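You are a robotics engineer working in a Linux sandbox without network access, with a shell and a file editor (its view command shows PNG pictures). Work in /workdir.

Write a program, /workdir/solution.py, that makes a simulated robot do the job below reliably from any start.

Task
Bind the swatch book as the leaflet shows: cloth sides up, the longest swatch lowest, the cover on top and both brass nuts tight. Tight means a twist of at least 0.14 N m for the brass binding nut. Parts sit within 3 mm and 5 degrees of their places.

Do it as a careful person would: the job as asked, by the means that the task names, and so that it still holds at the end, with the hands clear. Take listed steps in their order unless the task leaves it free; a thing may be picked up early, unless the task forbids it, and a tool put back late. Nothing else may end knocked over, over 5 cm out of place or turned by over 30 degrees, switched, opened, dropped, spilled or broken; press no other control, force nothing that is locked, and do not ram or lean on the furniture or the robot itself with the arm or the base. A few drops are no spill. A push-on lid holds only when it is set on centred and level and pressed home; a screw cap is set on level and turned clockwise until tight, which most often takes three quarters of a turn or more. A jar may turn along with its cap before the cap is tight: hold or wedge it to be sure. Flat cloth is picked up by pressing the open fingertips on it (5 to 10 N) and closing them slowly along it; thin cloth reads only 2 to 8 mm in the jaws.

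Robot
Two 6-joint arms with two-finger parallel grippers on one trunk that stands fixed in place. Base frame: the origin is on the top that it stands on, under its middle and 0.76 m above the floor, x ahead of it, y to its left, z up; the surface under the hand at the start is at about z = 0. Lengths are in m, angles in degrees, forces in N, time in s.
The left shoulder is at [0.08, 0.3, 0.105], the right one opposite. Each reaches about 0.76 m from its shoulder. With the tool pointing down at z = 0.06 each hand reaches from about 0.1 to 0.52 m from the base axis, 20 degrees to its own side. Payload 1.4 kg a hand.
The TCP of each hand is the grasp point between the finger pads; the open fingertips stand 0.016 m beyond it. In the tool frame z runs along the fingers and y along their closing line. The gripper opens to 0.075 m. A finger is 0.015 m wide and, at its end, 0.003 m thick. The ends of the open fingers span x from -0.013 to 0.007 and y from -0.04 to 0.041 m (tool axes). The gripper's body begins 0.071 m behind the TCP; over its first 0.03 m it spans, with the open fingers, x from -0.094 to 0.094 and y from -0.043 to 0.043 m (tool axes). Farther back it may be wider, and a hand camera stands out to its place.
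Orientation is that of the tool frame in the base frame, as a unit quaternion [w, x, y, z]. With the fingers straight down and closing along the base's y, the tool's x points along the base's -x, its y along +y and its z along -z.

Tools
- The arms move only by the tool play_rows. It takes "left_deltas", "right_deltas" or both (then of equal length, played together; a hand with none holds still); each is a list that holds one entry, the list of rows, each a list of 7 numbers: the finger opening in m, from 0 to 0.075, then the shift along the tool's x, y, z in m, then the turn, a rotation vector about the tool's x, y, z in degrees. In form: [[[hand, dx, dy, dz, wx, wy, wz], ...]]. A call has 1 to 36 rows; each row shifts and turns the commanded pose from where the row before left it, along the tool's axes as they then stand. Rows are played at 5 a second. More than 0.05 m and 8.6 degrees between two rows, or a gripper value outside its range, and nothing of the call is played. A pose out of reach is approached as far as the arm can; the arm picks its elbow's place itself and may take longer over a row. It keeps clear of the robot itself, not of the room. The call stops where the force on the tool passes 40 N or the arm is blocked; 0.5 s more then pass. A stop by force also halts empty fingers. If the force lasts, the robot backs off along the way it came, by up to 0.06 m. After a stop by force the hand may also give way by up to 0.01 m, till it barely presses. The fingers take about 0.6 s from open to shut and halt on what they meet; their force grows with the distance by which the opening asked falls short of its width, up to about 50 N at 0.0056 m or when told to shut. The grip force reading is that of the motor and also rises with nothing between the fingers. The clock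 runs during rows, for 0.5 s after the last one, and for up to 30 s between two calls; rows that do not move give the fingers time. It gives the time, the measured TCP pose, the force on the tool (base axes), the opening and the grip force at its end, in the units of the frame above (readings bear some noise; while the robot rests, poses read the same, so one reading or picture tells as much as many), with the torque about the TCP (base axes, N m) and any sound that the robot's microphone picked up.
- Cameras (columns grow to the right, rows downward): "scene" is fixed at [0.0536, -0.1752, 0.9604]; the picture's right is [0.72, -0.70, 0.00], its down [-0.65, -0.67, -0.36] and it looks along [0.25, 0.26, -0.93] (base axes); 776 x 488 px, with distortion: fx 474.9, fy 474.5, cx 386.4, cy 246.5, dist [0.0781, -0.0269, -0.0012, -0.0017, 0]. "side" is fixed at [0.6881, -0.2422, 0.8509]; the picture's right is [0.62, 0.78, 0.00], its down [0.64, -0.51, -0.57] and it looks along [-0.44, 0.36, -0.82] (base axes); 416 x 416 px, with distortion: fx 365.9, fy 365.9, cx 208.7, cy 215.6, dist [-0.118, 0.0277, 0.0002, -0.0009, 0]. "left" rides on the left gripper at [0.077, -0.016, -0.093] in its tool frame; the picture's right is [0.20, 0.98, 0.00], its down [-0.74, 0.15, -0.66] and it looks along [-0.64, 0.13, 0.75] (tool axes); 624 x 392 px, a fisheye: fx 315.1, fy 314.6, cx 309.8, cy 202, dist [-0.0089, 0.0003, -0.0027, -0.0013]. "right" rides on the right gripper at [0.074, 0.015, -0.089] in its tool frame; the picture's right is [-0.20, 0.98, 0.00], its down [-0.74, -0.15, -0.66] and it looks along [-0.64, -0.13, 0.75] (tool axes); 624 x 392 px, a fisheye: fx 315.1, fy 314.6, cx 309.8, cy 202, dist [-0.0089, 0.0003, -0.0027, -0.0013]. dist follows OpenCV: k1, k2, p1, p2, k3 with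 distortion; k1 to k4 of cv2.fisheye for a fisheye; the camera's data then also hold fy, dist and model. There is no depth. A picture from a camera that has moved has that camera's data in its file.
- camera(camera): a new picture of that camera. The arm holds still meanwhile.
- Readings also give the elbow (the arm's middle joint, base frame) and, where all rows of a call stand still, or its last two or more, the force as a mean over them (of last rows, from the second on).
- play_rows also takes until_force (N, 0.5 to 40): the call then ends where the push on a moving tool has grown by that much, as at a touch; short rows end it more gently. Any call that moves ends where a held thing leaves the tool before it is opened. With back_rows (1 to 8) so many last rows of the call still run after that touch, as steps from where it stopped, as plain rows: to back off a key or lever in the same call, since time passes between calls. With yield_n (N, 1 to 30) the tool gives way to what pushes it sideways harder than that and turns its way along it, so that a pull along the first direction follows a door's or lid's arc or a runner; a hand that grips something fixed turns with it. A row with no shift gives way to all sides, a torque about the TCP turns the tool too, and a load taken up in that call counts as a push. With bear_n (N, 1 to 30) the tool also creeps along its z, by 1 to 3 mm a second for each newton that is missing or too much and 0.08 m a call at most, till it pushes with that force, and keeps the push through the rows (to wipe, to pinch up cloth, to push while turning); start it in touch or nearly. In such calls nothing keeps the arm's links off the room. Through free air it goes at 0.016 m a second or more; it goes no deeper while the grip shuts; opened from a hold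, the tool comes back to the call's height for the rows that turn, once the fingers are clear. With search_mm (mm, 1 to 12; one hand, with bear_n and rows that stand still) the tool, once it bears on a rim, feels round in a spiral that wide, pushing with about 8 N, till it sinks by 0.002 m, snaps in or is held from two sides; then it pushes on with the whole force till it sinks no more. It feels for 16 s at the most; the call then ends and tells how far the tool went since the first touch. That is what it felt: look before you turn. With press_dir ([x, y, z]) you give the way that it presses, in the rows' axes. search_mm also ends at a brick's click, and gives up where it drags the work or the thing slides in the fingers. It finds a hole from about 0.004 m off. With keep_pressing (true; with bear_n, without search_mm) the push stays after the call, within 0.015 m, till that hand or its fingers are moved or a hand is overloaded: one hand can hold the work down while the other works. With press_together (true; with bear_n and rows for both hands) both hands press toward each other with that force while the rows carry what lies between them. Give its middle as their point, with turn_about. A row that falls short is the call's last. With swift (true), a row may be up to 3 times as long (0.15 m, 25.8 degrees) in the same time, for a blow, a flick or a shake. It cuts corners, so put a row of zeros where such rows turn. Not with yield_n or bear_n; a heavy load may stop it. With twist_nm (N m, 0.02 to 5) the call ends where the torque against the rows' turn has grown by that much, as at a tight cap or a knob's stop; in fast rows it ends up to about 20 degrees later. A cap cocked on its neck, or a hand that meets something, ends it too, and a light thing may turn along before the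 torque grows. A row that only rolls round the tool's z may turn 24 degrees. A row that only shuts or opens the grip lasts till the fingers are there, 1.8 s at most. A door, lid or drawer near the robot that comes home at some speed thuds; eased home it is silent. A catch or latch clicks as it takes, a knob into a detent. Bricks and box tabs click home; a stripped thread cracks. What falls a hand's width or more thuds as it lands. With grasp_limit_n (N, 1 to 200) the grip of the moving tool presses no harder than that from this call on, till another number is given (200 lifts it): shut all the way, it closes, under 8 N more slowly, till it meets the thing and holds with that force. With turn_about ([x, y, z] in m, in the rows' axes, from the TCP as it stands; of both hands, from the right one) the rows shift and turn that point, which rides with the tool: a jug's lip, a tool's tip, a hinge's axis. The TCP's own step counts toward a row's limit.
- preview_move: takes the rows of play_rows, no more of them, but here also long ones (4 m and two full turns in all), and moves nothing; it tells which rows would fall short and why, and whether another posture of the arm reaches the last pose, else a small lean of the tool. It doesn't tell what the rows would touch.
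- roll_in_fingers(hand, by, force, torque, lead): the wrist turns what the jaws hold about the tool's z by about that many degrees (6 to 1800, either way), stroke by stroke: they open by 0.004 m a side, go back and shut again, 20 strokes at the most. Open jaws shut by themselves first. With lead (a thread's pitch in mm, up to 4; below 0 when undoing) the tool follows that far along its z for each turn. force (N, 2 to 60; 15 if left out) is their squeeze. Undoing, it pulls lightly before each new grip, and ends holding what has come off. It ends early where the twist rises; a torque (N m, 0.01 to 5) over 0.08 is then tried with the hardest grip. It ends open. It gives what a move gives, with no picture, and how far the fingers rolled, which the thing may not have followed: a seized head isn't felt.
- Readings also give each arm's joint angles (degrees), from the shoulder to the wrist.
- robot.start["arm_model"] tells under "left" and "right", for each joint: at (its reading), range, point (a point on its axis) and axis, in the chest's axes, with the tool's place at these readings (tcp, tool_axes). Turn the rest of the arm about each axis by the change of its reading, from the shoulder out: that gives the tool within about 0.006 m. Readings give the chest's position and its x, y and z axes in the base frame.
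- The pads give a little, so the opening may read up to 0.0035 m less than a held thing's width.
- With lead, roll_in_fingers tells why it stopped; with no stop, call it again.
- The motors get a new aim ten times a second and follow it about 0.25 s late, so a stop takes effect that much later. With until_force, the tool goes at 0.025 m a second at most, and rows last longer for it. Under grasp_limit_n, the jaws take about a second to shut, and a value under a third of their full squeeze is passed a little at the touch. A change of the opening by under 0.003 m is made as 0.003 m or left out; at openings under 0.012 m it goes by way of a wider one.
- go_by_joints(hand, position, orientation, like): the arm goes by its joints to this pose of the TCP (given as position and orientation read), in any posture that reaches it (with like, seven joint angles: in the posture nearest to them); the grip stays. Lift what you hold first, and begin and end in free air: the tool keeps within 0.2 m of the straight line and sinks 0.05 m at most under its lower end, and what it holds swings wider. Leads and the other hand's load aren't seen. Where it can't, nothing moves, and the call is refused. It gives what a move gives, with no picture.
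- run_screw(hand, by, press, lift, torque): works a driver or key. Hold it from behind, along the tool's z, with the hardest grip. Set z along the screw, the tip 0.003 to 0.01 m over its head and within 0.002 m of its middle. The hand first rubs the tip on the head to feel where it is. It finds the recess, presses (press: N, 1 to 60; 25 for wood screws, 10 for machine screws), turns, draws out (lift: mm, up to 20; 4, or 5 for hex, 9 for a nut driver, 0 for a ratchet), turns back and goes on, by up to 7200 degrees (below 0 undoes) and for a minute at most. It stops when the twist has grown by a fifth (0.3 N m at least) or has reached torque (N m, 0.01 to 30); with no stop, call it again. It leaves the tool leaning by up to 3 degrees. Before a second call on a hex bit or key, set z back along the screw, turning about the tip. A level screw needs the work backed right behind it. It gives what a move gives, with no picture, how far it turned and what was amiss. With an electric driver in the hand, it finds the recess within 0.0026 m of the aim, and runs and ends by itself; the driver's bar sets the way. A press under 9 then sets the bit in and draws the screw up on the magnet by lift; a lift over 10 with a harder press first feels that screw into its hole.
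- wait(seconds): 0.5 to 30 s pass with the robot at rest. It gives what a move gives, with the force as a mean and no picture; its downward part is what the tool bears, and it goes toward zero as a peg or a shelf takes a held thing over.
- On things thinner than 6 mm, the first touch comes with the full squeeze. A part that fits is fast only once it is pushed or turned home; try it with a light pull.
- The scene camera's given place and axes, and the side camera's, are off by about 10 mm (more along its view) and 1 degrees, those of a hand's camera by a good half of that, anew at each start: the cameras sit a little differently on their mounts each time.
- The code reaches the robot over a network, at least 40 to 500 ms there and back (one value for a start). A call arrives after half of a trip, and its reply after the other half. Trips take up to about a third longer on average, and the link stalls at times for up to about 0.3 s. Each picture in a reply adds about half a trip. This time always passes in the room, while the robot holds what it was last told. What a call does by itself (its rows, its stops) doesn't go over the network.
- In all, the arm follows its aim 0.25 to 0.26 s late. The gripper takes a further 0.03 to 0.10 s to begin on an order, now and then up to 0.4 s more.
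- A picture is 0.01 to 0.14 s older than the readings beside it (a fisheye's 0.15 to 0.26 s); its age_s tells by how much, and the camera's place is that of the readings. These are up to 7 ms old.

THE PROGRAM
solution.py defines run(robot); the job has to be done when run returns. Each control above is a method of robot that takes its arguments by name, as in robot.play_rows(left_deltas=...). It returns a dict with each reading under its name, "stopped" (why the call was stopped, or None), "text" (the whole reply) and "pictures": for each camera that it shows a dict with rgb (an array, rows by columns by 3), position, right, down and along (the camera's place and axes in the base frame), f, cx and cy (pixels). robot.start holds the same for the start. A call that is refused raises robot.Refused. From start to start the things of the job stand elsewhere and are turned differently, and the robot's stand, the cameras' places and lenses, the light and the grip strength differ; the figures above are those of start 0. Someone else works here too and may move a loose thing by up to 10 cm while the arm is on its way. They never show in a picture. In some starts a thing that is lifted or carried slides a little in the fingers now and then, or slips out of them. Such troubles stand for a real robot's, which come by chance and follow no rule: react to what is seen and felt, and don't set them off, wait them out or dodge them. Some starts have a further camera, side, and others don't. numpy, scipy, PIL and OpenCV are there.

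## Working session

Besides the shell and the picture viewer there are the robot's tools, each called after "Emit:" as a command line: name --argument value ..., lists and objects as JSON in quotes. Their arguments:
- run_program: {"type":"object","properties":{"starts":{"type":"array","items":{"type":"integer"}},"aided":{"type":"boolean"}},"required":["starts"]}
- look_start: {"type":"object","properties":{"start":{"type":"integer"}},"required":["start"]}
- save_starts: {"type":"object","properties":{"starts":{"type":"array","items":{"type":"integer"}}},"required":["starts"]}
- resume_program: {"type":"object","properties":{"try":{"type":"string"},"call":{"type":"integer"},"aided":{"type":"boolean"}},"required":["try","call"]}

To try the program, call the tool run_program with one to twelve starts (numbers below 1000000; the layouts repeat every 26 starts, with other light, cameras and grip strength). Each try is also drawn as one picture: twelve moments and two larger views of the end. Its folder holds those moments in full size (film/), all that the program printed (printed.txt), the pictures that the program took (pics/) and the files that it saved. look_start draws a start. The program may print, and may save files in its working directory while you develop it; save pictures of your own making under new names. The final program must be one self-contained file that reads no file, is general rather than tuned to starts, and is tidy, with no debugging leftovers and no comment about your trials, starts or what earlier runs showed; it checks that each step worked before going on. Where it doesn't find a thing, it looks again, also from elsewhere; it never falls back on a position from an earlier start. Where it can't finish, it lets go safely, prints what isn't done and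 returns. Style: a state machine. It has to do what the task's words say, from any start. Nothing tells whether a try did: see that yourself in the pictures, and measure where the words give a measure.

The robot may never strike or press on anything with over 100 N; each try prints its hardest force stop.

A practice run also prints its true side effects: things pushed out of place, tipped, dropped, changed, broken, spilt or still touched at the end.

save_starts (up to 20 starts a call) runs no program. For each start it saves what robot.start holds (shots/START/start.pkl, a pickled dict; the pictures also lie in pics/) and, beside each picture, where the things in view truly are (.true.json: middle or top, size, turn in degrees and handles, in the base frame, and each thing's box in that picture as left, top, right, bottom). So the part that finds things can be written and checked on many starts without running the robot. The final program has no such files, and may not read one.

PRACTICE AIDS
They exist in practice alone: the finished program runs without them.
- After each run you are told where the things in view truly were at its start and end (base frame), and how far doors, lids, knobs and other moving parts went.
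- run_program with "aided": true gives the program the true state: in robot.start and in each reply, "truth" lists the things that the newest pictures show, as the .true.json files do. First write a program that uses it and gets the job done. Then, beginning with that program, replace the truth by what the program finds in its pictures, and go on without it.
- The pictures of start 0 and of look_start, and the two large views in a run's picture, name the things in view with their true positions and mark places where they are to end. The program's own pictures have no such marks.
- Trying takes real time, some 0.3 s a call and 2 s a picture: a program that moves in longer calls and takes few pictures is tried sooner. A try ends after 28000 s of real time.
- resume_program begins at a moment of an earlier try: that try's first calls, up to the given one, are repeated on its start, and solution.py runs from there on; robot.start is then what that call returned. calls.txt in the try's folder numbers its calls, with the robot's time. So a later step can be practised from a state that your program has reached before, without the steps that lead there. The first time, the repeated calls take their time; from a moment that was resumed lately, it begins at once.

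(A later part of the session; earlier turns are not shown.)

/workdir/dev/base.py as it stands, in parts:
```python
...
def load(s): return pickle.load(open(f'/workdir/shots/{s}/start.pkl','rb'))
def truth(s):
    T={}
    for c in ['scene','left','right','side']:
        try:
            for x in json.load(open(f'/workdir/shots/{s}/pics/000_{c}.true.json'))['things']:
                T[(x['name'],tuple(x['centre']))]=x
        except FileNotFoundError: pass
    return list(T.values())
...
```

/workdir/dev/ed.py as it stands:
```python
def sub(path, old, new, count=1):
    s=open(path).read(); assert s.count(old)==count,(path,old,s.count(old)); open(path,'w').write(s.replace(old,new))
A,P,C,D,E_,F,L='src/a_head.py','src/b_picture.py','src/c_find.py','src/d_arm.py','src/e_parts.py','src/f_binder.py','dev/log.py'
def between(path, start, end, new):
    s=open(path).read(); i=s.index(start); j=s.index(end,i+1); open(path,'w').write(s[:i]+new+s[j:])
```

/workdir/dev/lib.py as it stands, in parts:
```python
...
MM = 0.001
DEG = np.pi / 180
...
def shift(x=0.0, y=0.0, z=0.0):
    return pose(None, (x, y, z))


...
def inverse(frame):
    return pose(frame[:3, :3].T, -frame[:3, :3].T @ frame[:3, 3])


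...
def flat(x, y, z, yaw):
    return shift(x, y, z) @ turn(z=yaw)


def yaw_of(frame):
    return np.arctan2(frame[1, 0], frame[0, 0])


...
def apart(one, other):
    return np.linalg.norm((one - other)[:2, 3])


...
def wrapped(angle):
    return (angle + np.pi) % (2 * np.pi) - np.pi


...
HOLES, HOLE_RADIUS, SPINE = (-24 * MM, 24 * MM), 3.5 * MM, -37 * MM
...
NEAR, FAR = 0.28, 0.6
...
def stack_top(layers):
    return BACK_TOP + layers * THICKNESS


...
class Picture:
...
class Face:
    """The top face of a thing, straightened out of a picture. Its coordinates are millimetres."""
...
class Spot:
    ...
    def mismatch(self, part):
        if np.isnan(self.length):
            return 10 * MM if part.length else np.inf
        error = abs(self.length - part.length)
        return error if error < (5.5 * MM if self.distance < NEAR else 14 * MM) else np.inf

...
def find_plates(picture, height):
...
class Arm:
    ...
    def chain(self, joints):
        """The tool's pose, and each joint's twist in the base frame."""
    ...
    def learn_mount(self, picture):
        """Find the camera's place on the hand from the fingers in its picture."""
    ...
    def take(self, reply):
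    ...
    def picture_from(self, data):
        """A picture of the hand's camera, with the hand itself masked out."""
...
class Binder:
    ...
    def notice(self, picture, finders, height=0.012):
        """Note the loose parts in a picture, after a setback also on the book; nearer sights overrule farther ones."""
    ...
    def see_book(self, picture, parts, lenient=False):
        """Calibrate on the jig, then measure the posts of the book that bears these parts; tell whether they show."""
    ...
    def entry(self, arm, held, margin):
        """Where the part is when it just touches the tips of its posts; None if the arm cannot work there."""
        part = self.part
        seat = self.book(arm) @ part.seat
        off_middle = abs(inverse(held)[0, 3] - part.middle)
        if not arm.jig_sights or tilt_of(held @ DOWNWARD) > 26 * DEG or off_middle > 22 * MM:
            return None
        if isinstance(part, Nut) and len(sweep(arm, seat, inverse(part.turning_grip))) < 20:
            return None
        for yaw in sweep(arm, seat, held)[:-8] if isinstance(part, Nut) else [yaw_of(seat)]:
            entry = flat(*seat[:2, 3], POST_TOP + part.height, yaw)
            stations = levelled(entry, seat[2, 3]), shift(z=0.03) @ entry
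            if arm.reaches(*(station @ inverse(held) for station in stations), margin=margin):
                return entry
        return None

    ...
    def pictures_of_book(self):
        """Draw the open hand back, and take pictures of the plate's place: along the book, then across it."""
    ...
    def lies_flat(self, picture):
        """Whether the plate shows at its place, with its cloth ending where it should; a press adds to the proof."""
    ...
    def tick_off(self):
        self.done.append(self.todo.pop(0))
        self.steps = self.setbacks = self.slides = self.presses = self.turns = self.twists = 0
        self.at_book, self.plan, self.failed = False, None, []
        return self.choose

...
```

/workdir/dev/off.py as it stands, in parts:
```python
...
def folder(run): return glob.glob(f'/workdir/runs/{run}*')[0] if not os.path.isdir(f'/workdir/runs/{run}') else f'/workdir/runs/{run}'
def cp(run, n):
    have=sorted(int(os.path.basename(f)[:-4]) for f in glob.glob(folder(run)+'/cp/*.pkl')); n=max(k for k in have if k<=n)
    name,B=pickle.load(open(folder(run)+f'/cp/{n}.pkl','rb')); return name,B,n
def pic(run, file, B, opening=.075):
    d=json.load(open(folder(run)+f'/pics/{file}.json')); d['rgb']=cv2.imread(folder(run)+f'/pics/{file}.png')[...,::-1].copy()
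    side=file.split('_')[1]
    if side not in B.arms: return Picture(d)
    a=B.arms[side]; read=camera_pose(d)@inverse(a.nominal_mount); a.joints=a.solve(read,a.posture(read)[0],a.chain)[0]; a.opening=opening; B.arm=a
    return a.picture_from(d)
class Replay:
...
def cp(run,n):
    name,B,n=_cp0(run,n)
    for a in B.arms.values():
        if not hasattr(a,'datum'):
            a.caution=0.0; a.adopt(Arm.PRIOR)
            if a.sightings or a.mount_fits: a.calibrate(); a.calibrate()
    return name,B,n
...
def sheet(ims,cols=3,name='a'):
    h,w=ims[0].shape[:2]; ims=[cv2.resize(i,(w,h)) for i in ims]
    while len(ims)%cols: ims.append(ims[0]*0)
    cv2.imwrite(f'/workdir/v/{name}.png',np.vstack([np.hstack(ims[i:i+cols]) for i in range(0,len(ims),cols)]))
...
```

```bash
cd /workdir; cat dev/base.py | head -20; cat > /tmp/e2.py <<'E'
exec(open('/workdir/dev/ed.py').read())
sub(F,"""        part = self.part
        for picture in self.pictures_of_book():
            self.see_book(picture, self.done + [part])
            if self.lies_flat(picture):
                return self.tick_off()
        loose = self.notice(picture, [find_plates], stack_top(self.layers) + 5 * MM)
        if self.presses >= 2 or any(spot.mismatch(part) < 6 * MM for spot in loose):
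""","""        part, pictures = self.part, []
        for picture in self.pictures_of_book():
            self.see_book(picture, self.done + [part])
            if self.lies_flat(picture):
                return self.tick_off()
            pictures.append(picture)
        loose = chain(*(self.notice(picture, [find_plates], stack_top(self.layers) + 5 * MM) for picture in pictures))
        if self.presses >= 2 or any(spot.mismatch(part) < 6 * MM for spot in loose):
""")
E
python3 /tmp/e2.py; cat runs/03[023]*/log.txt | grep -B0 -A1 "flat True" | grep -A0 -B1 "VIEW\|DONE" | grep "flat True" | sed -E 's/.*near:([0-9]+)\/([0-9]+) far:([0-9]+)\/([0-9]+) hole 0:([0-9]+)\/([0-9]+) hole 1:([0-9]+)\/([0-9]+).*/\1 \2 \3 \4 \5 \6 \7 \8/' | awk '{a=$1/$2;b=$3/$4; printf "%.2f\n",(a<b?a:b)}' | sort -n | head -12 | tr '\n' ' '; grep -h -B1 "VIEW . .* False" runs/033_start175/log.txt runs/033_start191/log.txt | cut -c1-170
```

```text
import numpy as np, cv2, pickle, json
from scipy.spatial.transform import Rotation as Rot
def load(s): return pickle.load(open(f'/workdir/shots/{s}/start.pkl','rb'))
def truth(s):
    T={}
    for c in ['scene','left','right','side']:
        try:
            for x in json.load(open(f'/workdir/shots/{s}/pics/000_{c}.true.json'))['things']:
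                T[(x['name'],tuple(x['centre']))]=x
        except FileNotFoundError: pass
    return list(T.values())
def camRT(p):
    R=np.array([p['right'],p['down'],p['along']]).T
    u,_,v=np.linalg.svd(R); return u@v,np.array(p['position'])
def proj_cam(p,X):
    X=np.asarray(X,float); d=p['dist']
    if p['model']=='fisheye':
        r=np.hypot(X[...,0],X[...,1])+1e-12; th=np.arctan2(r,X[...,2]); t2=th*th
        s=th*(1+t2*(d[0]+t2*(d[1]+t2*(d[2]+t2*d[3]))))/r
        x,y=X[...,0]*s,X[...,1]*s
0.10 0.22 0.29 0.40 0.42 0.44 0.44 0.50 0.52 0.55 0.58 0.60     flat False spine:18/18 near:25/25 far:25/25 hole 0:6/20 hole 1:5/20 end:11/14 [-0.3 -0.4 -0.4 | -0.0 0.2 0.0] TRUE(279 206 45 yaw -90 tilt 0)
    VIEW 0 left False -0.5
--
    flat False spine:16/18 near:1/50 far:49/50 hole 0:6/20 hole 1:7/20 end:8/14 [0.0 1.1 0.1 | -0.0 -0.0 0.4] TRUE(281 64 13 yaw -90 tilt 0)
    VIEW 1 right False 0.5
```

```bash
cd /workdir; cat > dev/faces.py <<'E'
import sys; sys.path.insert(0,'/workdir/dev')
exec(open('/workdir/dev/off.py').read())
from base import load, truth
run=sys.argv[1]; s=int(run.split('start')[1]); out=[]
def plates(T): return [(x['size'][0],flat(*x['centre'],x['yaw']*DEG)@shift(-x['size'][0]/2-SPINE)) for x in T if 'canvas swatch' in x['name'] or 'book cover' in x['name']]
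def collect(p,P,name,exact):
    for spot in find_plates(p,.012):
        ic=inverse(p.eye)@spot.frame; face=Face(p,ic)
        tol=.02 if exact else .04
        m=[(apart(fr,spot.frame),l,fr) for l,fr in P if apart(fr,spot.frame)<tol+.03*spot.distance and abs(wrapped(yaw_of(fr)-yaw_of(spot.frame)))<.25]
        on_book=abs(spot.frame[0,3]-.28)<.035 and -.1<spot.frame[1,3]<.28 and abs(np.cos(yaw_of(spot.frame)))<.2
        if on_book and (not m or abs(min(m,key=itemgetter(0))[2][0,3]-.28)<.004): continue
        out.append(dict(lab=face.lab.astype(np.float16),usable=face.usable,true=min(m,key=itemgetter(0))[1] if m else np.nan,d=spot.distance,old=spot.length,name=name,run=run,frame=spot.frame))
if os.path.exists(folder(run)+'/replies.pkl'):
    R=Replay(run); last=None; have=sorted(int(os.path.basename(f)[:-4]) for f in glob.glob(folder(run)+'/cp/*.pkl'))
    for n,what,args,r in R.R:
        if what!='camera': last=r; continue
        name,B,k=cp(run,n-1)
        if name in ('line_up','thread','inspect','wind_back','check_nut','prepare'): continue
        c=args['camera']; d={**r['pictures'][c],'rgb':cv2.imread(R.files[n])[...,::-1].copy()}
        if c in B.arms: a=B.arms[c]; a.take(r); p=a.picture_from(d)
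        else: p=Picture(d)
        collect(p,plates(r.get('truth',[])),os.path.basename(R.files[n]),True)
else:
    class Rb: start=load(s); Refused=Exception
    B=Binder(Rb); P=plates(truth(s))
    for a in B.arms.values(): a.learn_mount(a.picture_from(Rb.start['pictures'][a.side]))
    for f in sorted(glob.glob(folder(run)+'/pics/*.png')):
        f=os.path.basename(f)[:-4]; collect(pic(run,f,B),P,f,False)
os.makedirs('/workdir/dev/faces',exist_ok=True); pickle.dump(out,open(f'/workdir/dev/faces/{run}.pkl','wb')); print(run,len(out))
E
ls runs | grep -E "^03[123]_" | OMP_NUM_THREADS=1 OPENBLAS_NUM_THREADS=1 xargs -P2 -n1 python3 dev/faces.py 2>&1 | tail -25 | cut -c1-200
```

```text
Traceback (most recent call last):
  File "/workdir/dev/faces.py", line 21, in <module>
    if c in B.arms: a=B.arms[c]; a.take(r); p=a.picture_from(d)
                                 ~~~~~~^^^
  File "lib_all", line 770, in take
KeyError: 'left_orientation'
Traceback (most recent call last):
  File "/workdir/dev/faces.py", line 21, in <module>
    if c in B.arms: a=B.arms[c]; a.take(r); p=a.picture_from(d)
                                 ~~~~~~^^^
  File "lib_all", line 770, in take
KeyError: 'left_orientation'
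Traceback (most recent call last):
  File "/workdir/dev/faces.py", line 21, in <module>
    if c in B.arms: a=B.arms[c]; a.take(r); p=a.picture_from(d)
                                 ~~~~~~^^^
  File "lib_all", line 770, in take
KeyError: 'left_orientation'
Traceback (most recent call last):
  File "/workdir/dev/faces.py", line 21, in <module>
    if c in B.arms: a=B.arms[c]; a.take(r); p=a.picture_from(d)
                                 ~~~~~~^^^
  File "lib_all", line 770, in take
KeyError: 'left_orientation'
031_start193 240
```

```bash
cd /workdir; ls dev/faces; sed -i "s/if what!='camera': last=r; continue/if what!='camera':\n            if what=='play_rows': last=r\n            continue/; s/a.take(r); p=/a.take(last); p=/" dev/faces.py; ls runs | grep -E "^03[23]_" | OMP_NUM_THREADS=1 OPENBLAS_NUM_THREADS=1 xargs -P2 -n1 python3 dev/faces.py 2>&1 | tail -12 | cut -c1-200
```

```text
031_start182.pkl
031_start183.pkl
031_start184.pkl
031_start185.pkl
031_start186.pkl
031_start187.pkl
031_start188.pkl
031_start189.pkl
031_start190.pkl
031_start191.pkl
031_start192.pkl
031_start193.pkl
033_start175 52
033_start178 62
032_start193 150
033_start181 81
033_start184 57
033_start191 236
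033_start193 335
```

```bash
cd /workdir; cat > dev/fb.py <<'E'
exec(open('/workdir/dev/off.py').read())
BANK=[e for f in sorted(glob.glob('/workdir/dev/faces/*.pkl')) for e in pickle.load(open(f,'rb'))]
def face_of(e):
    f=Face.__new__(Face); f.x,f.y=np.meshgrid(np.arange(-45,165),np.arange(-26,27)); f.lab=e['lab'].astype(np.float32); f.usable=e['usable']
    f.colour=np.median(f.lab[np.hypot(f.x,f.y)<12],axis=0); return f
# label the unlabelled by colour
for run in {e['run'] for e in BANK}:
    E=[e for e in BANK if e['run']==run]
    for e in E: c=face_of(e).colour; e['c']=np.r_[c[0]*.25,c[1:]/(c[0]+16)*60]
    good=[e for e in E if abs(e['old']-e['true'])<.004]
    for e in E:
        g=min(good,key=lambda g:np.linalg.norm(g['c']-e['c'])+1e3*(g is e)); e['weak']=False
        if np.isnan(e['true']) and np.linalg.norm(g['c']-e['c'])<5 and run.startswith('031'): e['true']=g['true']; e['weak']=True
def tile(e,txt=''):
    im=(cv2.cvtColor(e['lab'].astype(np.float32),cv2.COLOR_Lab2BGR)*255).clip(0,255).astype(np.uint8); im[~e['usable']]//=3
    im=cv2.resize(im,None,fx=1.6,fy=1.6); im=cv2.copyMakeBorder(im,14,0,0,4,cv2.BORDER_CONSTANT)
    cv2.putText(im,f"{e['run'][2]}.{e['run'][-3:]} {e['name'][:5]} d{e['d']*100:.0f} T{e['true']*1e3:.0f}{'w' if e['weak'] else ''} o{e['old']*1e3:.0f} {txt}",(0,11),0,.4,(255,255,255),1); return im
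def report(fn):
    for name,sel,tol in (('near',lambda e:e['d']<NEAR,5.5),('far',lambda e:e['d']>=NEAR,6)):
        E=[e for e in BANK if sel(e) and np.isfinite(e['true'])]; err=np.array([(fn(e)-e['true'])*1e3 for e in E])
        print(name,len(E),'ok',(abs(err)<tol).sum(),'nan',np.isnan(err).sum(),'short',(err<=-tol).sum(),'long',(err>=tol).sum(),'rms',np.sqrt(np.mean(err[abs(err)<tol]**2)).round(2))
E
cat > /tmp/t3.py <<'E'
exec(open('/workdir/dev/fb.py').read())
report(lambda e:e['old'])
bad=[e for e in BANK if e['d']<NEAR and np.isfinite(e['true']) and abs(e['old']-e['true'])>.0055]
sheet([tile(e) for e in bad[:60]],5); print(len(bad), sum(np.isnan(e['true']) for e in BANK))
E
python3 /tmp/t3.py
```

```text
near 1170 ok 982 nan 155 short 14 long 19 rms 1.0
far 1458 ok 1184 nan 184 short 64 long 26 rms 1.8
33 22
```

View /workdir/v/a.png

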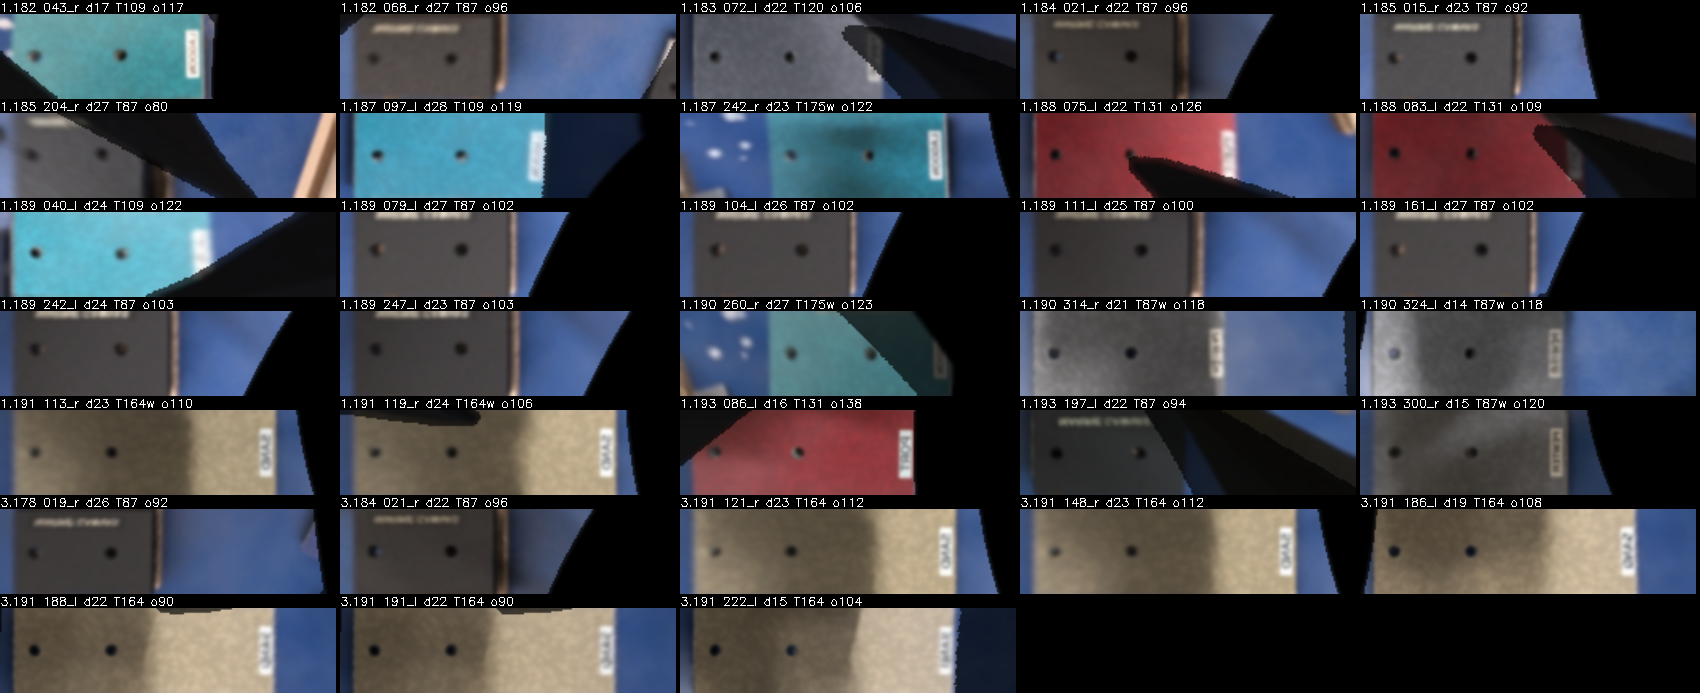

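```bash
cd /workdir && wc -l src/*.py && cat build.sh && ls runs | tail -8
```

```text
  230 src/a_head.py
  160 src/b_picture.py
  181 src/c_find.py
  380 src/d_arm.py
  149 src/e_parts.py
  686 src/f_binder.py
 1786 total
#!/bin/bash
cd /workdir; cat src/*.py > dev/lib.py; cat dev/lib.py "$@" > solution.py; python3 -m py_compile solution.py && wc -l solution.py
031_start193
032_start193
033_start175
033_start178
033_start181
033_start184
033_start191
033_start193
```

```bash
cd /workdir && cat src/a_head.py src/b_picture.py
```

```text
"""Bind the canvas swatch book: swatches, longest first, then the cover and the two nuts."""
from contextlib import suppress
from dataclasses import dataclass, replace
from functools import partial
from itertools import chain, islice, product
from operator import attrgetter, itemgetter

import cv2
import numpy as np
from scipy.spatial.transform import Rotation

MM = 0.001
DEG = np.pi / 180


# --------------------------------------------------------------------------------------------
# Poses are 4 x 4 matrices. A twist is a rotation vector followed by a shift.
# --------------------------------------------------------------------------------------------

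def pose(axes=None, origin=(0, 0, 0)):
    result = np.eye(4)
    if axes is not None:
        result[:3, :3] = axes
    result[:3, 3] = origin
    return result


def twist(vector):
    return pose(cv2.Rodrigues(np.array(vector[:3], float))[0], vector[3:])


def untwist(frame):
    return np.r_[Rotation.from_matrix(frame[:3, :3]).as_rotvec(), frame[:3, 3]]


def shift(x=0.0, y=0.0, z=0.0):
    return pose(None, (x, y, z))


def turn(x=0.0, y=0.0, z=0.0):
    return twist((x, y, z, 0, 0, 0))


def inverse(frame):
    return pose(frame[:3, :3].T, -frame[:3, :3].T @ frame[:3, 3])


def carry(frame, points):
    return np.asarray(points, float) @ frame[:3, :3].T + frame[:3, 3]


def flat(x, y, z, yaw):
    return shift(x, y, z) @ turn(z=yaw)


def yaw_of(frame):
    return np.arctan2(frame[1, 0], frame[0, 0])


def tilt_of(frame):
    return np.arccos(np.clip(frame[2, 2], -1, 1))


def levelled(frame, z):
    return flat(frame[0, 3], frame[1, 3], z, yaw_of(frame))


def apart(one, other):
    return np.linalg.norm((one - other)[:2, 3])


def angle_between(one, other):
    return np.arccos(np.clip((np.sum(one[:3, :3] * other[:3, :3]) - 1) / 2, -1, 1))


def unit(vector):
    return vector / np.linalg.norm(vector)


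def wrapped(angle):
    return (angle + np.pi) % (2 * np.pi) - np.pi


def adjoint(frame):
    """The matrix that takes a twist from the frame's own axes to its parent's."""
    axes, origin = frame[:3, :3], frame[:3, 3]
    return np.block([[axes, np.zeros((3, 3))], [np.cross(origin, axes.T).T, axes]])


def spread(tilt, yaw, across, height):
    """The covariance of a twist with these standard deviations."""
    return np.diag(np.square([tilt, tilt, yaw, across, across, height]))


def blend(start, end, share):
    step = untwist(inverse(start) @ end)
    return start @ twist(step * share)


# --------------------------------------------------------------------------------------------
# The kit. A plate's frame lies in its top face, midway between its holes, with x to its free
# end. The jig's frame lies on the table, midway between its posts, with x along the book.
# --------------------------------------------------------------------------------------------

LENGTHS = [length * MM for length in (175, 164, 153, 142, 131, 120, 109, 98, 87)]
WIDTH, THICKNESS, LABEL = 55 * MM, 4 * MM, 9.5 * MM
HOLES, HOLE_RADIUS, SPINE = (-24 * MM, 24 * MM), 3.5 * MM, -37 * MM
EDGES = "near", "far", "spine", "end"
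POST_TOP, POST_RADIUS, BACK_TOP, REST_TOP = 57 * MM, 2.8 * MM, 11 * MM, 13 * MM
NUT_RADIUS, NUT_HEIGHT, NUT_HEAD, NUT_BORE = 10.4 * MM, 14 * MM, 9 * MM, 3.1 * MM
THREAD_PITCH, THREAD_TURNS = 1 * MM, 5.6
JIG_MIDDLE = 53.25 * MM
BENCH = (0.0, 0.62), (-0.38, 0.64)
LEAFLET_FOOT, LEAFLET_LEAN, LEAFLET_END = 0.53, 0.5, (0.235, 0.27)

FINGER_EDGES = np.array([[4.23, 0.25, 17.18], [-7.57, -0.34, 14.56], [-55.45, 2.44, -39.83],
                         [5.78, 2.55, 16.25], [5.87, 7.42, -11.16], [6.0, 21.48, -45.13]]) * MM
FINGERTIP, WIDE_OPEN, TRAVEL, SHOULDER_ROOM = 16 * MM, 75 * MM, 100 * MM, 95 * MM
HAND = np.array(list(product((-0.094, 0.094), (-0.043, 0.043), (-0.071, -0.12))))
WRIST, WRIST_BULGE = np.array([(0, 0, -0.165), (0, 0, -0.24)]), np.array([[0.125], [0.09]])
DOWNWARD, PADS, LEVEL = pose(np.diag([-1.0, 1.0, -1.0])), shift(z=10 * MM), np.eye(3)[:2]
ROUGHLY = spread(3 * DEG, 3 * DEG, 0.02, 0.015)
NEAR, FAR = 0.28, 0.6


# --------------------------------------------------------------------------------------------
# Outlines: what a camera at `eye` sees of a thing, as named runs of points with tangents.
# --------------------------------------------------------------------------------------------

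def stack_top(layers):
    return BACK_TOP + layers * THICKNESS


def line(start, end, count, margin=2 * MM):
    start, end = np.array(start, float), np.array(end, float)
    length = np.linalg.norm(end - start)
    along = (end - start) / length
    steps = np.linspace(margin, length - margin, count)[:, None]
    return np.hstack([start + steps * along, np.tile(along, (count, 1))])


def arc(centre, radius, count, middle=0.0, span=2 * np.pi):
    angle = middle + ((np.arange(count) + 0.5) / count - 0.5) * span
    cos, sin, zero = np.cos(angle), np.sin(angle), np.zeros(count)
    return np.c_[np.array(centre) + radius * np.c_[cos, sin, zero], -sin, cos, zero]


def cylinder_sides(x, radius, low, high, eye, count):
    away = np.arctan2(-eye[1], x - eye[0])
    touch = np.pi / 2 + np.arcsin(min(1.0, radius / max(np.hypot(eye[1], x - eye[0]), MM)))
    feet = [(x + radius * np.cos(angle), radius * np.sin(angle)) for angle in (away - touch, away + touch)]
    return np.vstack([line((*foot, low), (*foot, high), count, MM) for foot in feet]), away


def plate_outline(length, eye, with_end=True):
    end, half = SPINE + length, WIDTH / 2
    count = round(length / (3.5 * MM))
    runs = {"spine": line((SPINE, half, 0), (SPINE, -half, 0), 18),
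            "near": line((SPINE, -half, 0), (end, -half, 0), count),
            "far": line((end, half, 0), (SPINE, half, 0), count),
            "hole 0": arc((HOLES[0], 0, 0), HOLE_RADIUS, 20),
            "hole 1": arc((HOLES[1], 0, 0), HOLE_RADIUS, 20)}
    if with_end:
        runs["end"] = line((end, -half, 0), (end, half, 0), 14)
    return runs


def cover_outline(eye):
    """The cover's sides are as dark as its top, so of those that face the eye the lower edge shows."""
    runs = plate_outline(LENGTHS[-1], eye)
    for run in (runs[name] for name in EDGES):
        run[:, 2] -= THICKNESS * (np.cross(eye - run[0, :3], run[0, 3:])[2] > 0)
    return runs


def jig_outline(eye):
    inner, rails, board = np.array([[91.15, 29.6, 10.1], [103.2, 39.95, 10.1], [104.9, 43.0, 5.5]]) * MM
    middle = np.array([JIG_MIDDLE, 0, 0])
    runs = {"inner": [], "outer": []}
    for axis, count in ((0, 16), (1, 40)):
        for sign in (1, -1):
            out = sign * (eye - middle)[axis]
            outermost = max((rails, board, board * (1, 1, 0)),
                            key=lambda edge: (edge[axis] - out) / (eye[2] - edge[2]))
            for name, edge in (("inner", inner), ("outer", outermost)):
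                ends = np.tile(edge, (2, 1))
                ends[:, axis] *= sign
                ends[0, 1 - axis] *= -1
                runs[name].append(line(*(ends + middle), count, 4 * MM))
    return {name: np.vstack(parts) for name, parts in runs.items()}


def posts_outline(layers, indices, eye):
    """Against the dark cover the bright posts look thicker."""
    runs, glare = {}, 0.3 * MM * (layers == len(LENGTHS))
    for index in indices:
        sides, away = cylinder_sides(HOLES[index], POST_RADIUS + glare, stack_top(layers), POST_TOP - 3 * MM, eye, 12)
        tip = arc((HOLES[index], 0, POST_TOP), 2.05 * MM + glare, 8, away, 2.4)
        runs[f"post {index}"] = np.vstack([sides, tip])
    return runs


def nut_outline(eye):
    """The nut's frame lies in its top face."""
    sides, away = cylinder_sides(0, NUT_RADIUS, -NUT_HEAD, 0, eye, 4)
    return {"rim": arc((0, 0, 0), NUT_RADIUS, 48), "bore": arc((0, 0, 0), NUT_BORE, 20),
            "wall": np.vstack([sides, arc((0, 0, -NUT_HEAD), NUT_RADIUS, 14, away + np.pi, 110 * DEG)])}


def finger_outline(opening, eye):
    corner = FINGER_EDGES + (0, opening / 2, 0)
    run = np.vstack([line(corner[0], corner[1], 6, 1.5 * MM), line(corner[1], corner[2], 20, 3 * MM),
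                     line(corner[3], corner[4], 12, 1.5 * MM), line(corner[4], corner[5], 20, 3 * MM),
                     line(corner[0], corner[3], 2, 0.5 * MM)])
    return {"one": run, "other": run * (1, -1, 1, 1, -1, 1)}


def box_edges(x_range, y_range, z_range):
    """Points along the top and bottom rims of a box."""
    corners = [(x_range[0], y_range[0]), (x_range[1], y_range[0]), (x_range[1], y_range[1]), (x_range[0], y_range[1])]
    return np.vstack([line((*corners[i - 1], z), (*corners[i], z), 12, 0)[:, :3] for i in range(4) for z in z_range])


def patch(x_range, half_width):
    """Points that cover a level rectangle."""
    xs, ys = (np.linspace(low, high, int((high - low) / (8 * MM)) + 2)
              for low, high in (x_range, (-half_width, half_width)))
    return np.array([(x, y, 0) for x in xs for y in ys])


# --------------------------------------------------------------------------------------------
# Pictures, and fitting outlines to their edges
# --------------------------------------------------------------------------------------------

def camera_pose(data):
    axes = np.array([data["right"], data["down"], data["along"]]).T
    return pose(Rotation.from_matrix(axes).as_matrix(), data["position"])


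@dataclass
class Fit:
    """An outline laid on a picture."""
    in_camera: np.ndarray
    information: np.ndarray
    matched: dict
    visible: dict
    score: float

    def share(self, *names):
        names = names or self.matched
        return sum(self.matched[name] for name in names) / max(1, sum(self.visible[name] for name in names))

    def count(self, *names):
        return sum(self.matched[name] for name in names or self.matched)

    def drawn_to(self, expected, doubt, size_doubt):
        """The pose, moved along the line of sight toward an expected one: size tells distance only roughly."""
        sight = np.r_[0, 0, 0, self.in_camera[:3, 3] @ self.in_camera[:3, :3]]
        pull = np.linalg.solve(doubt, sight)
        share = pull @ untwist(inverse(expected) @ self.in_camera) / (pull @ sight + size_doubt ** -2)
        return self.in_camera @ twist(-share * sight)


class Picture:
    def __init__(self, data, eye=None):
        self.data = data
        self.eye = camera_pose(data) if eye is None else eye
        colour = cv2.cvtColor(data["rgb"].astype(np.float32) / 255, cv2.COLOR_RGB2Lab)
        self.lab = cv2.GaussianBlur(colour, (0, 0), 0.6)
        self.lens = np.zeros(colour.shape[:2], np.uint8)
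        self.lens[2:-2, 2:-2] = 1
        if data.get("model") == "fisheye":
            rows, columns = np.indices(self.lens.shape)
            self.lens[np.hypot(columns - data["cx"], rows - data["cy"]) > 0.98 * data["f"]] = 0
        self.clear = self.lens.copy()

    def project(self, points):
        """Pixels of points that are given in the camera's frame."""
        x, y, z = np.moveaxis(points, -1, 0)
        k = np.r_[self.data.get("dist", ()), np.zeros(5)]
        if self.data.get("model") == "fisheye":
            radius = np.hypot(x, y) + 1e-12
            angle = np.minimum(np.arctan2(radius, z), 1.5)
            scale = angle * np.polyval([k[3], k[2], k[1], k[0], 1], angle ** 2) / radius
            u, v = x * scale, y * scale
        else:
            x, y = (np.clip(value / np.maximum(z, 1e-6), -1.2, 1.2) for value in (x, y))
            square = x * x + y * y
            scale = np.polyval([k[4], k[1], k[0], 1], square)
            u = x * scale + 2 * k[2] * x * y + k[3] * (square + 2 * x * x)
            v = y * scale + k[2] * (square + 2 * y * y) + 2 * k[3] * x * y
        return np.stack([self.data["f"] * u + self.data["cx"],
                         self.data.get("fy", self.data["f"]) * v + self.data["cy"]], -1)

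    def reach(self, in_camera, length):
        """How many pixels this length spans at a thing's place."""
        return max(3.0, self.data["f"] * length / np.linalg.norm(in_camera[:3, 3]))

    @staticmethod
    def sample(image, pixels, method=cv2.INTER_LINEAR):
        grid = np.asarray(pixels, np.float32)
        values = cv2.remap(image, grid.reshape(len(grid), -1, 2), None, method)
        return values.reshape(grid.shape[:-1] + image.shape[2:])

    def without(self, *bodies, mask=None):
        """The mask of usable pixels, less these convex bodies (points in the camera's frame)."""
        mask = (self.clear if mask is None else mask).copy()
        for body in bodies:
            hull = cv2.convexHull(self.project(body).round().astype(np.int32))
            cv2.fillConvexPoly(mask, hull, 0)
            cv2.polylines(mask, [hull], True, 0, 5)
        return mask

    def directions(self, points, tangents):
        pixels = self.project(points)
        along = self.project(points + 1e-4 * tangents) - pixels
        along /= np.linalg.norm(along, axis=-1, keepdims=True) + 1e-12
        return pixels, along, np.stack([-along[..., 1], along[..., 0]], -1)

    def nearest_edges(self, points, tangents, reach, mask):
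        """For each outline point, the best colour edge within `reach` pixels across the outline."""
        pixels, along, across = self.directions(points, tangents)
        steps = np.arange(-reach - 1, reach + 1.01, 0.5)
        grid = pixels[:, None] + steps[None, :, None] * across[:, None]
        profile = sum(self.sample(self.lab, grid + side * along[:, None], cv2.INTER_CUBIC) for side in (-1, 0, 1)) / 3
        slope = np.linalg.norm(profile[:, 2:] - profile[:, :-2], axis=2)
        steps, before, here, after = steps[2:-2], slope[:, :-2], slope[:, 1:-1], slope[:, 2:]
        usable = self.sample(mask, grid[:, 2:-2], cv2.INTER_NEAREST) > 0
        peaks = usable & (here >= before) & (here >= after) & (here > 1.5)
        score = peaks * np.sqrt(here) * np.exp(-0.5 * (steps / (0.8 * reach)) ** 2)
        best = (np.arange(len(points)), score.argmax(1))
        bend = before[best] - 2 * here[best] + after[best] - 1e-6
        offset = steps[best[1]] + 0.25 * (before[best] - after[best]) / bend
        visible = usable[:, len(steps) // 2]
        return pixels + offset[:, None] * across, across, visible & (score[best] > 0), visible, here[best]

    def fit(self, outline, guess, doubt, reach=6, mask=None, start=None):
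        """Refine a thing's pose in the camera's frame; `doubt` is the guess's covariance."""
        mask = self.clear if mask is None else mask
        prior = np.linalg.inv(doubt)
        found = guess if start is None else start
        for width in [wide for wide in (14, 10, 8, 6, 5, 4, 3, 3) if wide <= reach] + [2, 2, 2]:
            runs = outline(inverse(found)[:3, 3])
            points, tangents = np.hsplit(np.vstack(list(runs.values())), 2)
            edges, across, met, visible, strength = self.nearest_edges(
                carry(found, points), tangents @ found[:3, :3].T, width, mask)
            trust = met * strength ** 2 / (strength ** 2 + 9) / (0.5 * width) ** 2
            for _ in range(3):
                seen = carry(found, points)
                pixels = self.project(seen)
                error = np.sum((pixels - edges) * across, 1)
                pull = np.stack([np.sum((self.project(seen + 1e-6 * axis) - pixels) * across, 1) / 1e-6
                                 for axis in found[:3, :3].T], 1)
                jacobian = np.hstack([np.cross(points, pull), pull])
                weight = trust / (1 + (error / (0.25 * width)) ** 2)
                information = jacobian.T @ (jacobian * weight[:, None])
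                gradient = jacobian.T @ (weight * error) + prior @ untwist(inverse(guess) @ found)
                found = found @ twist(-np.linalg.solve(information + prior, gradient))
        names = np.repeat(list(runs), [len(run) for run in runs.values()])
        close = met & (np.abs(error) < 0.8)
        return Fit(found, information, {name: int(close[names == name].sum()) for name in runs},
                   {name: int(visible[names == name].sum()) for name in runs},
                   np.sum(close * strength / (strength + 8)))

    def best_fit(self, outline, guess, doubt, reach, starts, mask=None):
        return max((self.fit(outline, guess, doubt, reach, mask, start) for start in starts), key=attrgetter("score"))

    def polished(self, fit, outline, jolts):
        """The fit, jolted out of each lock on neighbouring edges for as long as that improves it."""
        while True:
            reach = self.reach(fit.in_camera, 3 * MM)
            better = self.best_fit(outline, fit.in_camera, ROUGHLY, reach, [fit.in_camera @ jolt for jolt in jolts])
            if better.score < fit.score + 1:
                return fit
            fit = better

    def best_shift(self, outline, guess, axes, extent, step, mask=None):
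        """The guess, moved over a grid along two of its axes to where edges support it best."""
        mask = self.clear if mask is None else mask
        points, tangents = np.hsplit(np.vstack(list(outline(inverse(guess)[:3, 3]).values())), 2)
        steps = np.arange(-extent, extent + step / 2, step)
        offsets = np.stack(np.meshgrid(steps, steps), -1).reshape(-1, 2) @ np.asarray(axes)
        pixels, _, across = self.directions(carry(guess, points + offsets[:, None]), tangents @ guess[:3, :3].T)
        soft = cv2.GaussianBlur(self.lab, (0, 0), 1.0)
        one_side, other_side = (self.sample(soft, pixels + side * across) for side in (1.5, -1.5))
        contrast = np.linalg.norm(one_side - other_side, axis=2)
        support = np.where(self.sample(mask, pixels, cv2.INTER_NEAREST) > 0, contrast / (contrast + 8), 0.2)
        return guess @ shift(*offsets[support.sum(1).argmax()])
```

```bash
cd /workdir && cat src/c_find.py
```

```text
# --------------------------------------------------------------------------------------------
# Finding things anywhere on the bench
# --------------------------------------------------------------------------------------------

class LevelView:
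    """A picture spread out on a level plane, as maps of edge strength for twelve directions."""
    CELL, DIRECTIONS, MARGIN, UNSEEN = 2 * MM, 12, 90, 0.15

    def __init__(self, picture, height):
        self.height = height
        xs, ys = (np.arange(low, high, self.CELL / 2) for low, high in BENCH)
        grid = np.stack(np.broadcast_arrays(xs[:, None], ys[None, :], height), -1)
        pixels = picture.project(carry(inverse(picture.eye), grid))
        lab = cv2.pyrDown(picture.sample(picture.lab, pixels))
        clear = picture.sample(picture.clear, pixels, cv2.INTER_NEAREST)[::2, ::2]
        clear = cv2.erode(np.ascontiguousarray(clear), np.ones((5, 5), np.uint8))
        left, top, self.columns, self.rows = cv2.boundingRect(clear)
        self.corner = np.array([xs[2 * top], ys[2 * left]])
        window = np.s_[top:top + self.rows, left:left + self.columns]
        by_x, by_y = (slope[window] for slope in np.gradient(lab, axis=(0, 1)))
        angles = np.arange(self.DIRECTIONS) * np.pi / self.DIRECTIONS
        slopes = [np.linalg.norm(by_y * np.cos(angle) - by_x * np.sin(angle), axis=2) for angle in angles]
        self.maps = []
        for index, across in enumerate(slopes):
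            edge = np.maximum(across - slopes[index - self.DIRECTIONS // 2], 0)
            edge = np.where(clear[window] > 0, edge / (edge + 2.5), self.UNSEEN)
            self.maps.append(np.pad(edge.astype(np.float32), self.MARGIN, constant_values=self.UNSEEN))

    def support(self, run, yaw):
        """For each cell, the mean edge strength along a run that is laid there with this yaw."""
        axes = turn(z=yaw)[:2, :2].T
        cells = (run[:, :2] @ axes / self.CELL).round().astype(int) + self.MARGIN
        directions = ((np.arctan2(run[:, 4], run[:, 3]) + yaw) * self.DIRECTIONS / np.pi).round().astype(int)
        total = np.zeros((self.rows, self.columns), np.float32)
        for (row, column), direction in zip(cells, directions % self.DIRECTIONS):
            total += self.maps[direction][row:row + self.rows, column:column + self.columns]
        return total / len(run)

    def search(self, runs, yaws, count):
        """The poses at which all runs of an outline are best supported, the best first."""
        if not self.rows:
            return []
        best, best_yaw = np.zeros((2, self.rows, self.columns), np.float32)
        for yaw in yaws:
            score = np.prod([self.support(run, yaw) for run in runs], axis=0)
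            best_yaw[score > best] = yaw
            best = np.maximum(best, score)
        best **= 1 / len(runs)
        peaks = np.argwhere((best >= cv2.dilate(best, np.ones((9, 9), np.uint8))) & (best > 1.8 * self.UNSEEN))
        peaks = sorted(map(tuple, peaks), key=lambda peak: -best[peak])[:count]
        return [flat(*(self.corner + self.CELL * np.array(peak)), self.height, float(best_yaw[peak])) for peak in peaks]


class Face:
    """The top face of a thing, straightened out of a picture. Its coordinates are millimetres."""

    def __init__(self, picture, in_camera, x_range=(-45, 165), y_range=(-26, 27)):
        self.x, self.y = np.meshgrid(np.arange(*x_range), np.arange(*y_range))
        pixels = picture.project(carry(in_camera, np.stack([self.x, self.y, 0 * self.x], -1) * MM))
        self.lab = cv2.GaussianBlur(picture.sample(picture.lab, pixels), (0, 0), 0.8)
        self.usable = picture.sample(picture.clear, pixels, cv2.INTER_NEAREST) > 0
        self.colour = np.median(self.lab[np.hypot(self.x, self.y) < 12], axis=0)

    def difference(self, region):
        """How far each sample's colour is from the colour of this region."""
        return np.linalg.norm(self.lab - np.median(self.lab[region], axis=0), axis=2)

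    def unevenness(self, region):
        """How far this region's colours stray from one colour, or else from a smooth shading."""
        x, y, colours = self.x[region], self.y[region], self.lab[region]
        terms = np.c_[np.ones(len(x)), x, y, x * x, x * y, y * y]
        shading = terms @ np.linalg.lstsq(terms, colours, rcond=None)[0]
        return min(np.percentile(np.linalg.norm(colours - smooth, axis=1), 80)
                   for smooth in (np.median(colours, axis=0), shading))

    def has_hole(self, x):
        distance = np.hypot(self.x - x / MM, self.y) * MM
        ring = (distance > HOLE_RADIUS + 2.5 * MM) & (distance < HOLE_RADIUS + 5.5 * MM)
        difference = self.difference(ring)
        return difference[distance < 0.7 * HOLE_RADIUS].max() > 1.75 * np.percentile(difference[ring], 75) + 1

    def cloth_end(self, low, high):
        """Where the cloth's colour stops in two lanes beside the middle line; NaN if that is hidden."""
        lanes = (np.abs(self.y[:, 0]) >= low) & (np.abs(self.y[:, 0]) < high)
        usable = self.usable[lanes, 1:] & self.usable[lanes, :-1]
        steps = (np.diff(self.lab[lanes], axis=1) * usable[..., None]).sum(0) / (usable.sum(0)[:, None] + 1e-6)
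        shade = unit(self.colour + (16, 0, 0))
        steps -= 0.4 * np.outer(steps @ shade, shade)  # a shadow only scales the colour
        for index in np.flatnonzero(self.x[0, 4:-9] > 40):
            if usable[:, index + 7].mean() < 0.3:
                break
            change, shading = steps[index:index + 8].sum(0), steps[index - 8:index].sum(0)
            if min(np.linalg.norm(change), np.linalg.norm(change - shading)) > 7.5:
                sharpest = np.linalg.norm(steps[index + 3:index + 12], axis=1).argmax()
                return (self.x[0, index + 3 + sharpest] + 0.5) * MM
        return np.nan

    def length(self):
        """From where the cloth ends or the label begins; the black cover has no label, and its side adds to it."""
        end, label = self.cloth_end(19, 24) - SPINE, self.cloth_end(0, 13) - SPINE
        length = np.fmin(end, label + LABEL)
        if self.colour[0] < 55 and np.hypot(*self.colour[1:]) < 12:
            return min(end, LENGTHS[-1]) if abs(end - label) < 3 * MM and end < LENGTHS[-2] else length
        return length if length > LENGTHS[-1] + 5 * MM else np.nan


@dataclass(eq=False)
class Spot:
    """A sight of a loose part. A nut's length is 0, that of a plate with a hidden end NaN."""
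    length: float
    frame: np.ndarray
    distance: float

    def mismatch(self, part):
        if np.isnan(self.length):
            return 10 * MM if part.length else np.inf
        error = abs(self.length - part.length)
        return error if error < (5.5 * MM if self.distance < NEAR else 14 * MM) else np.inf

    def footprint(self):
        if self.length == 0:
            return carry(self.frame, Nut.footprint)
        return carry(self.frame, patch((SPINE, SPINE + np.fmin(self.length, LENGTHS[0])), WIDTH / 2))


def find_jig(picture):
    """The best fit of the jig, with the book's back in it, or None."""
    def outline(eye):
        return jig_outline(eye) | posts_outline(0, (0, 1), eye)

    from_above = jig_outline(np.array([JIG_MIDDLE, 0, 1]))
    runs = [run[::2] for name in ("inner", "outer") for run in np.split(from_above[name], (32, 72))]
    middle, fits = shift(JIG_MIDDLE, 0, BACK_TOP), []
    for height in (-0.012, 0.009, 0.03):
        for frame, yaw in product(LevelView(picture, height).search(runs, np.arange(0, 180, 3) * DEG, 2), (0, np.pi)):
            guess = inverse(picture.eye) @ frame @ flat(JIG_MIDDLE, 0, 0, yaw) @ inverse(middle)
            fits.append(picture.fit(outline, guess, ROUGHLY, picture.reach(guess, 3 * MM)))
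    steps = np.diag([4 * DEG, 3 * DEG, 2 * DEG, 6 * MM, 3 * MM, 6 * MM])
    jolts = [middle @ twist(step) @ inverse(middle) for step in (*steps, *-steps)]
    fits = [picture.polished(fit, outline, jolts) for fit in sorted(fits, key=attrgetter("score"))[-3:]]
    fits = [fit for fit in fits if min(fit.share("inner"), fit.share("outer")) > 0.65 and fit.count() > 150
            and max(fit.count("post 0"), fit.count("post 1")) > 24]
    return max(fits, key=attrgetter("score"), default=None)


def find_plates(picture, height):
    hole_end = partial(plate_outline, LENGTHS[-1], with_end=False)
    runs = [run[::2] for run in hole_end(None).values()]
    for frame in LevelView(picture, height).search(runs, np.arange(0, 360, 3) * DEG, 14):
        guess = inverse(picture.eye) @ frame
        fit = picture.fit(hole_end, guess, ROUGHLY, picture.reach(guess, 3 * MM))
        face = Face(picture, fit.in_camera)
        cloth = (np.abs(face.x) < 33) & (face.y > -12) & (face.y < 23)
        shares = fit.share("near"), fit.share("far"), max(fit.share("spine"), fit.share("hole 0", "hole 1"))
        if min(shares) > 0.3 and np.mean(shares) > 0.62 and face.unevenness(cloth) < 14:
            length = face.length()
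            holes_needed = 1 if abs(length - LENGTHS[-1]) < 3 * MM else 2
            if sum(face.has_hole(x) for x in HOLES) >= holes_needed:
                if length > LENGTHS[-1] and np.linalg.norm(guess[:3, 3]) < NEAR:
                    sides = partial(plate_outline, length, with_end=False)
                    fit = picture.fit(sides, fit.in_camera, ROUGHLY, 3)
                    length = Face(picture, fit.in_camera).length()
                middle = carry(fit.in_camera, (SPINE + np.fmin(length, LENGTHS[0]) / 2, 0, 0))
                yield Spot(length, picture.eye @ fit.in_camera, np.linalg.norm(middle))


def find_nuts(picture, height):
    rim, bore = arc((0, 0, 0), NUT_RADIUS, 24), arc((0, 0, 0), NUT_BORE, 8)
    for frame in LevelView(picture, height).search([*np.split(rim, 3), bore], [0], 8):
        guess = inverse(picture.eye) @ frame
        fit = picture.fit(nut_outline, guess, ROUGHLY, picture.reach(guess, 2 * MM))
        face = Face(picture, fit.in_camera, (-17, 18), (-17, 18))
        radius = np.hypot(face.x, face.y)
        top, around = (radius > 4.5) & (radius < 9), (radius > 13) & (radius < 16)
        lightness = face.lab[..., 0]
        if (fit.share("rim") > 0.84 and fit.share("bore") > 0.3
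                and lightness[radius < 2].min() < np.percentile(lightness[top], 25) - 4
                and np.percentile(face.difference(top)[around], 30) > 22):
            yield Spot(0.0, picture.eye @ fit.in_camera, np.linalg.norm(fit.in_camera[:3, 3]))
```

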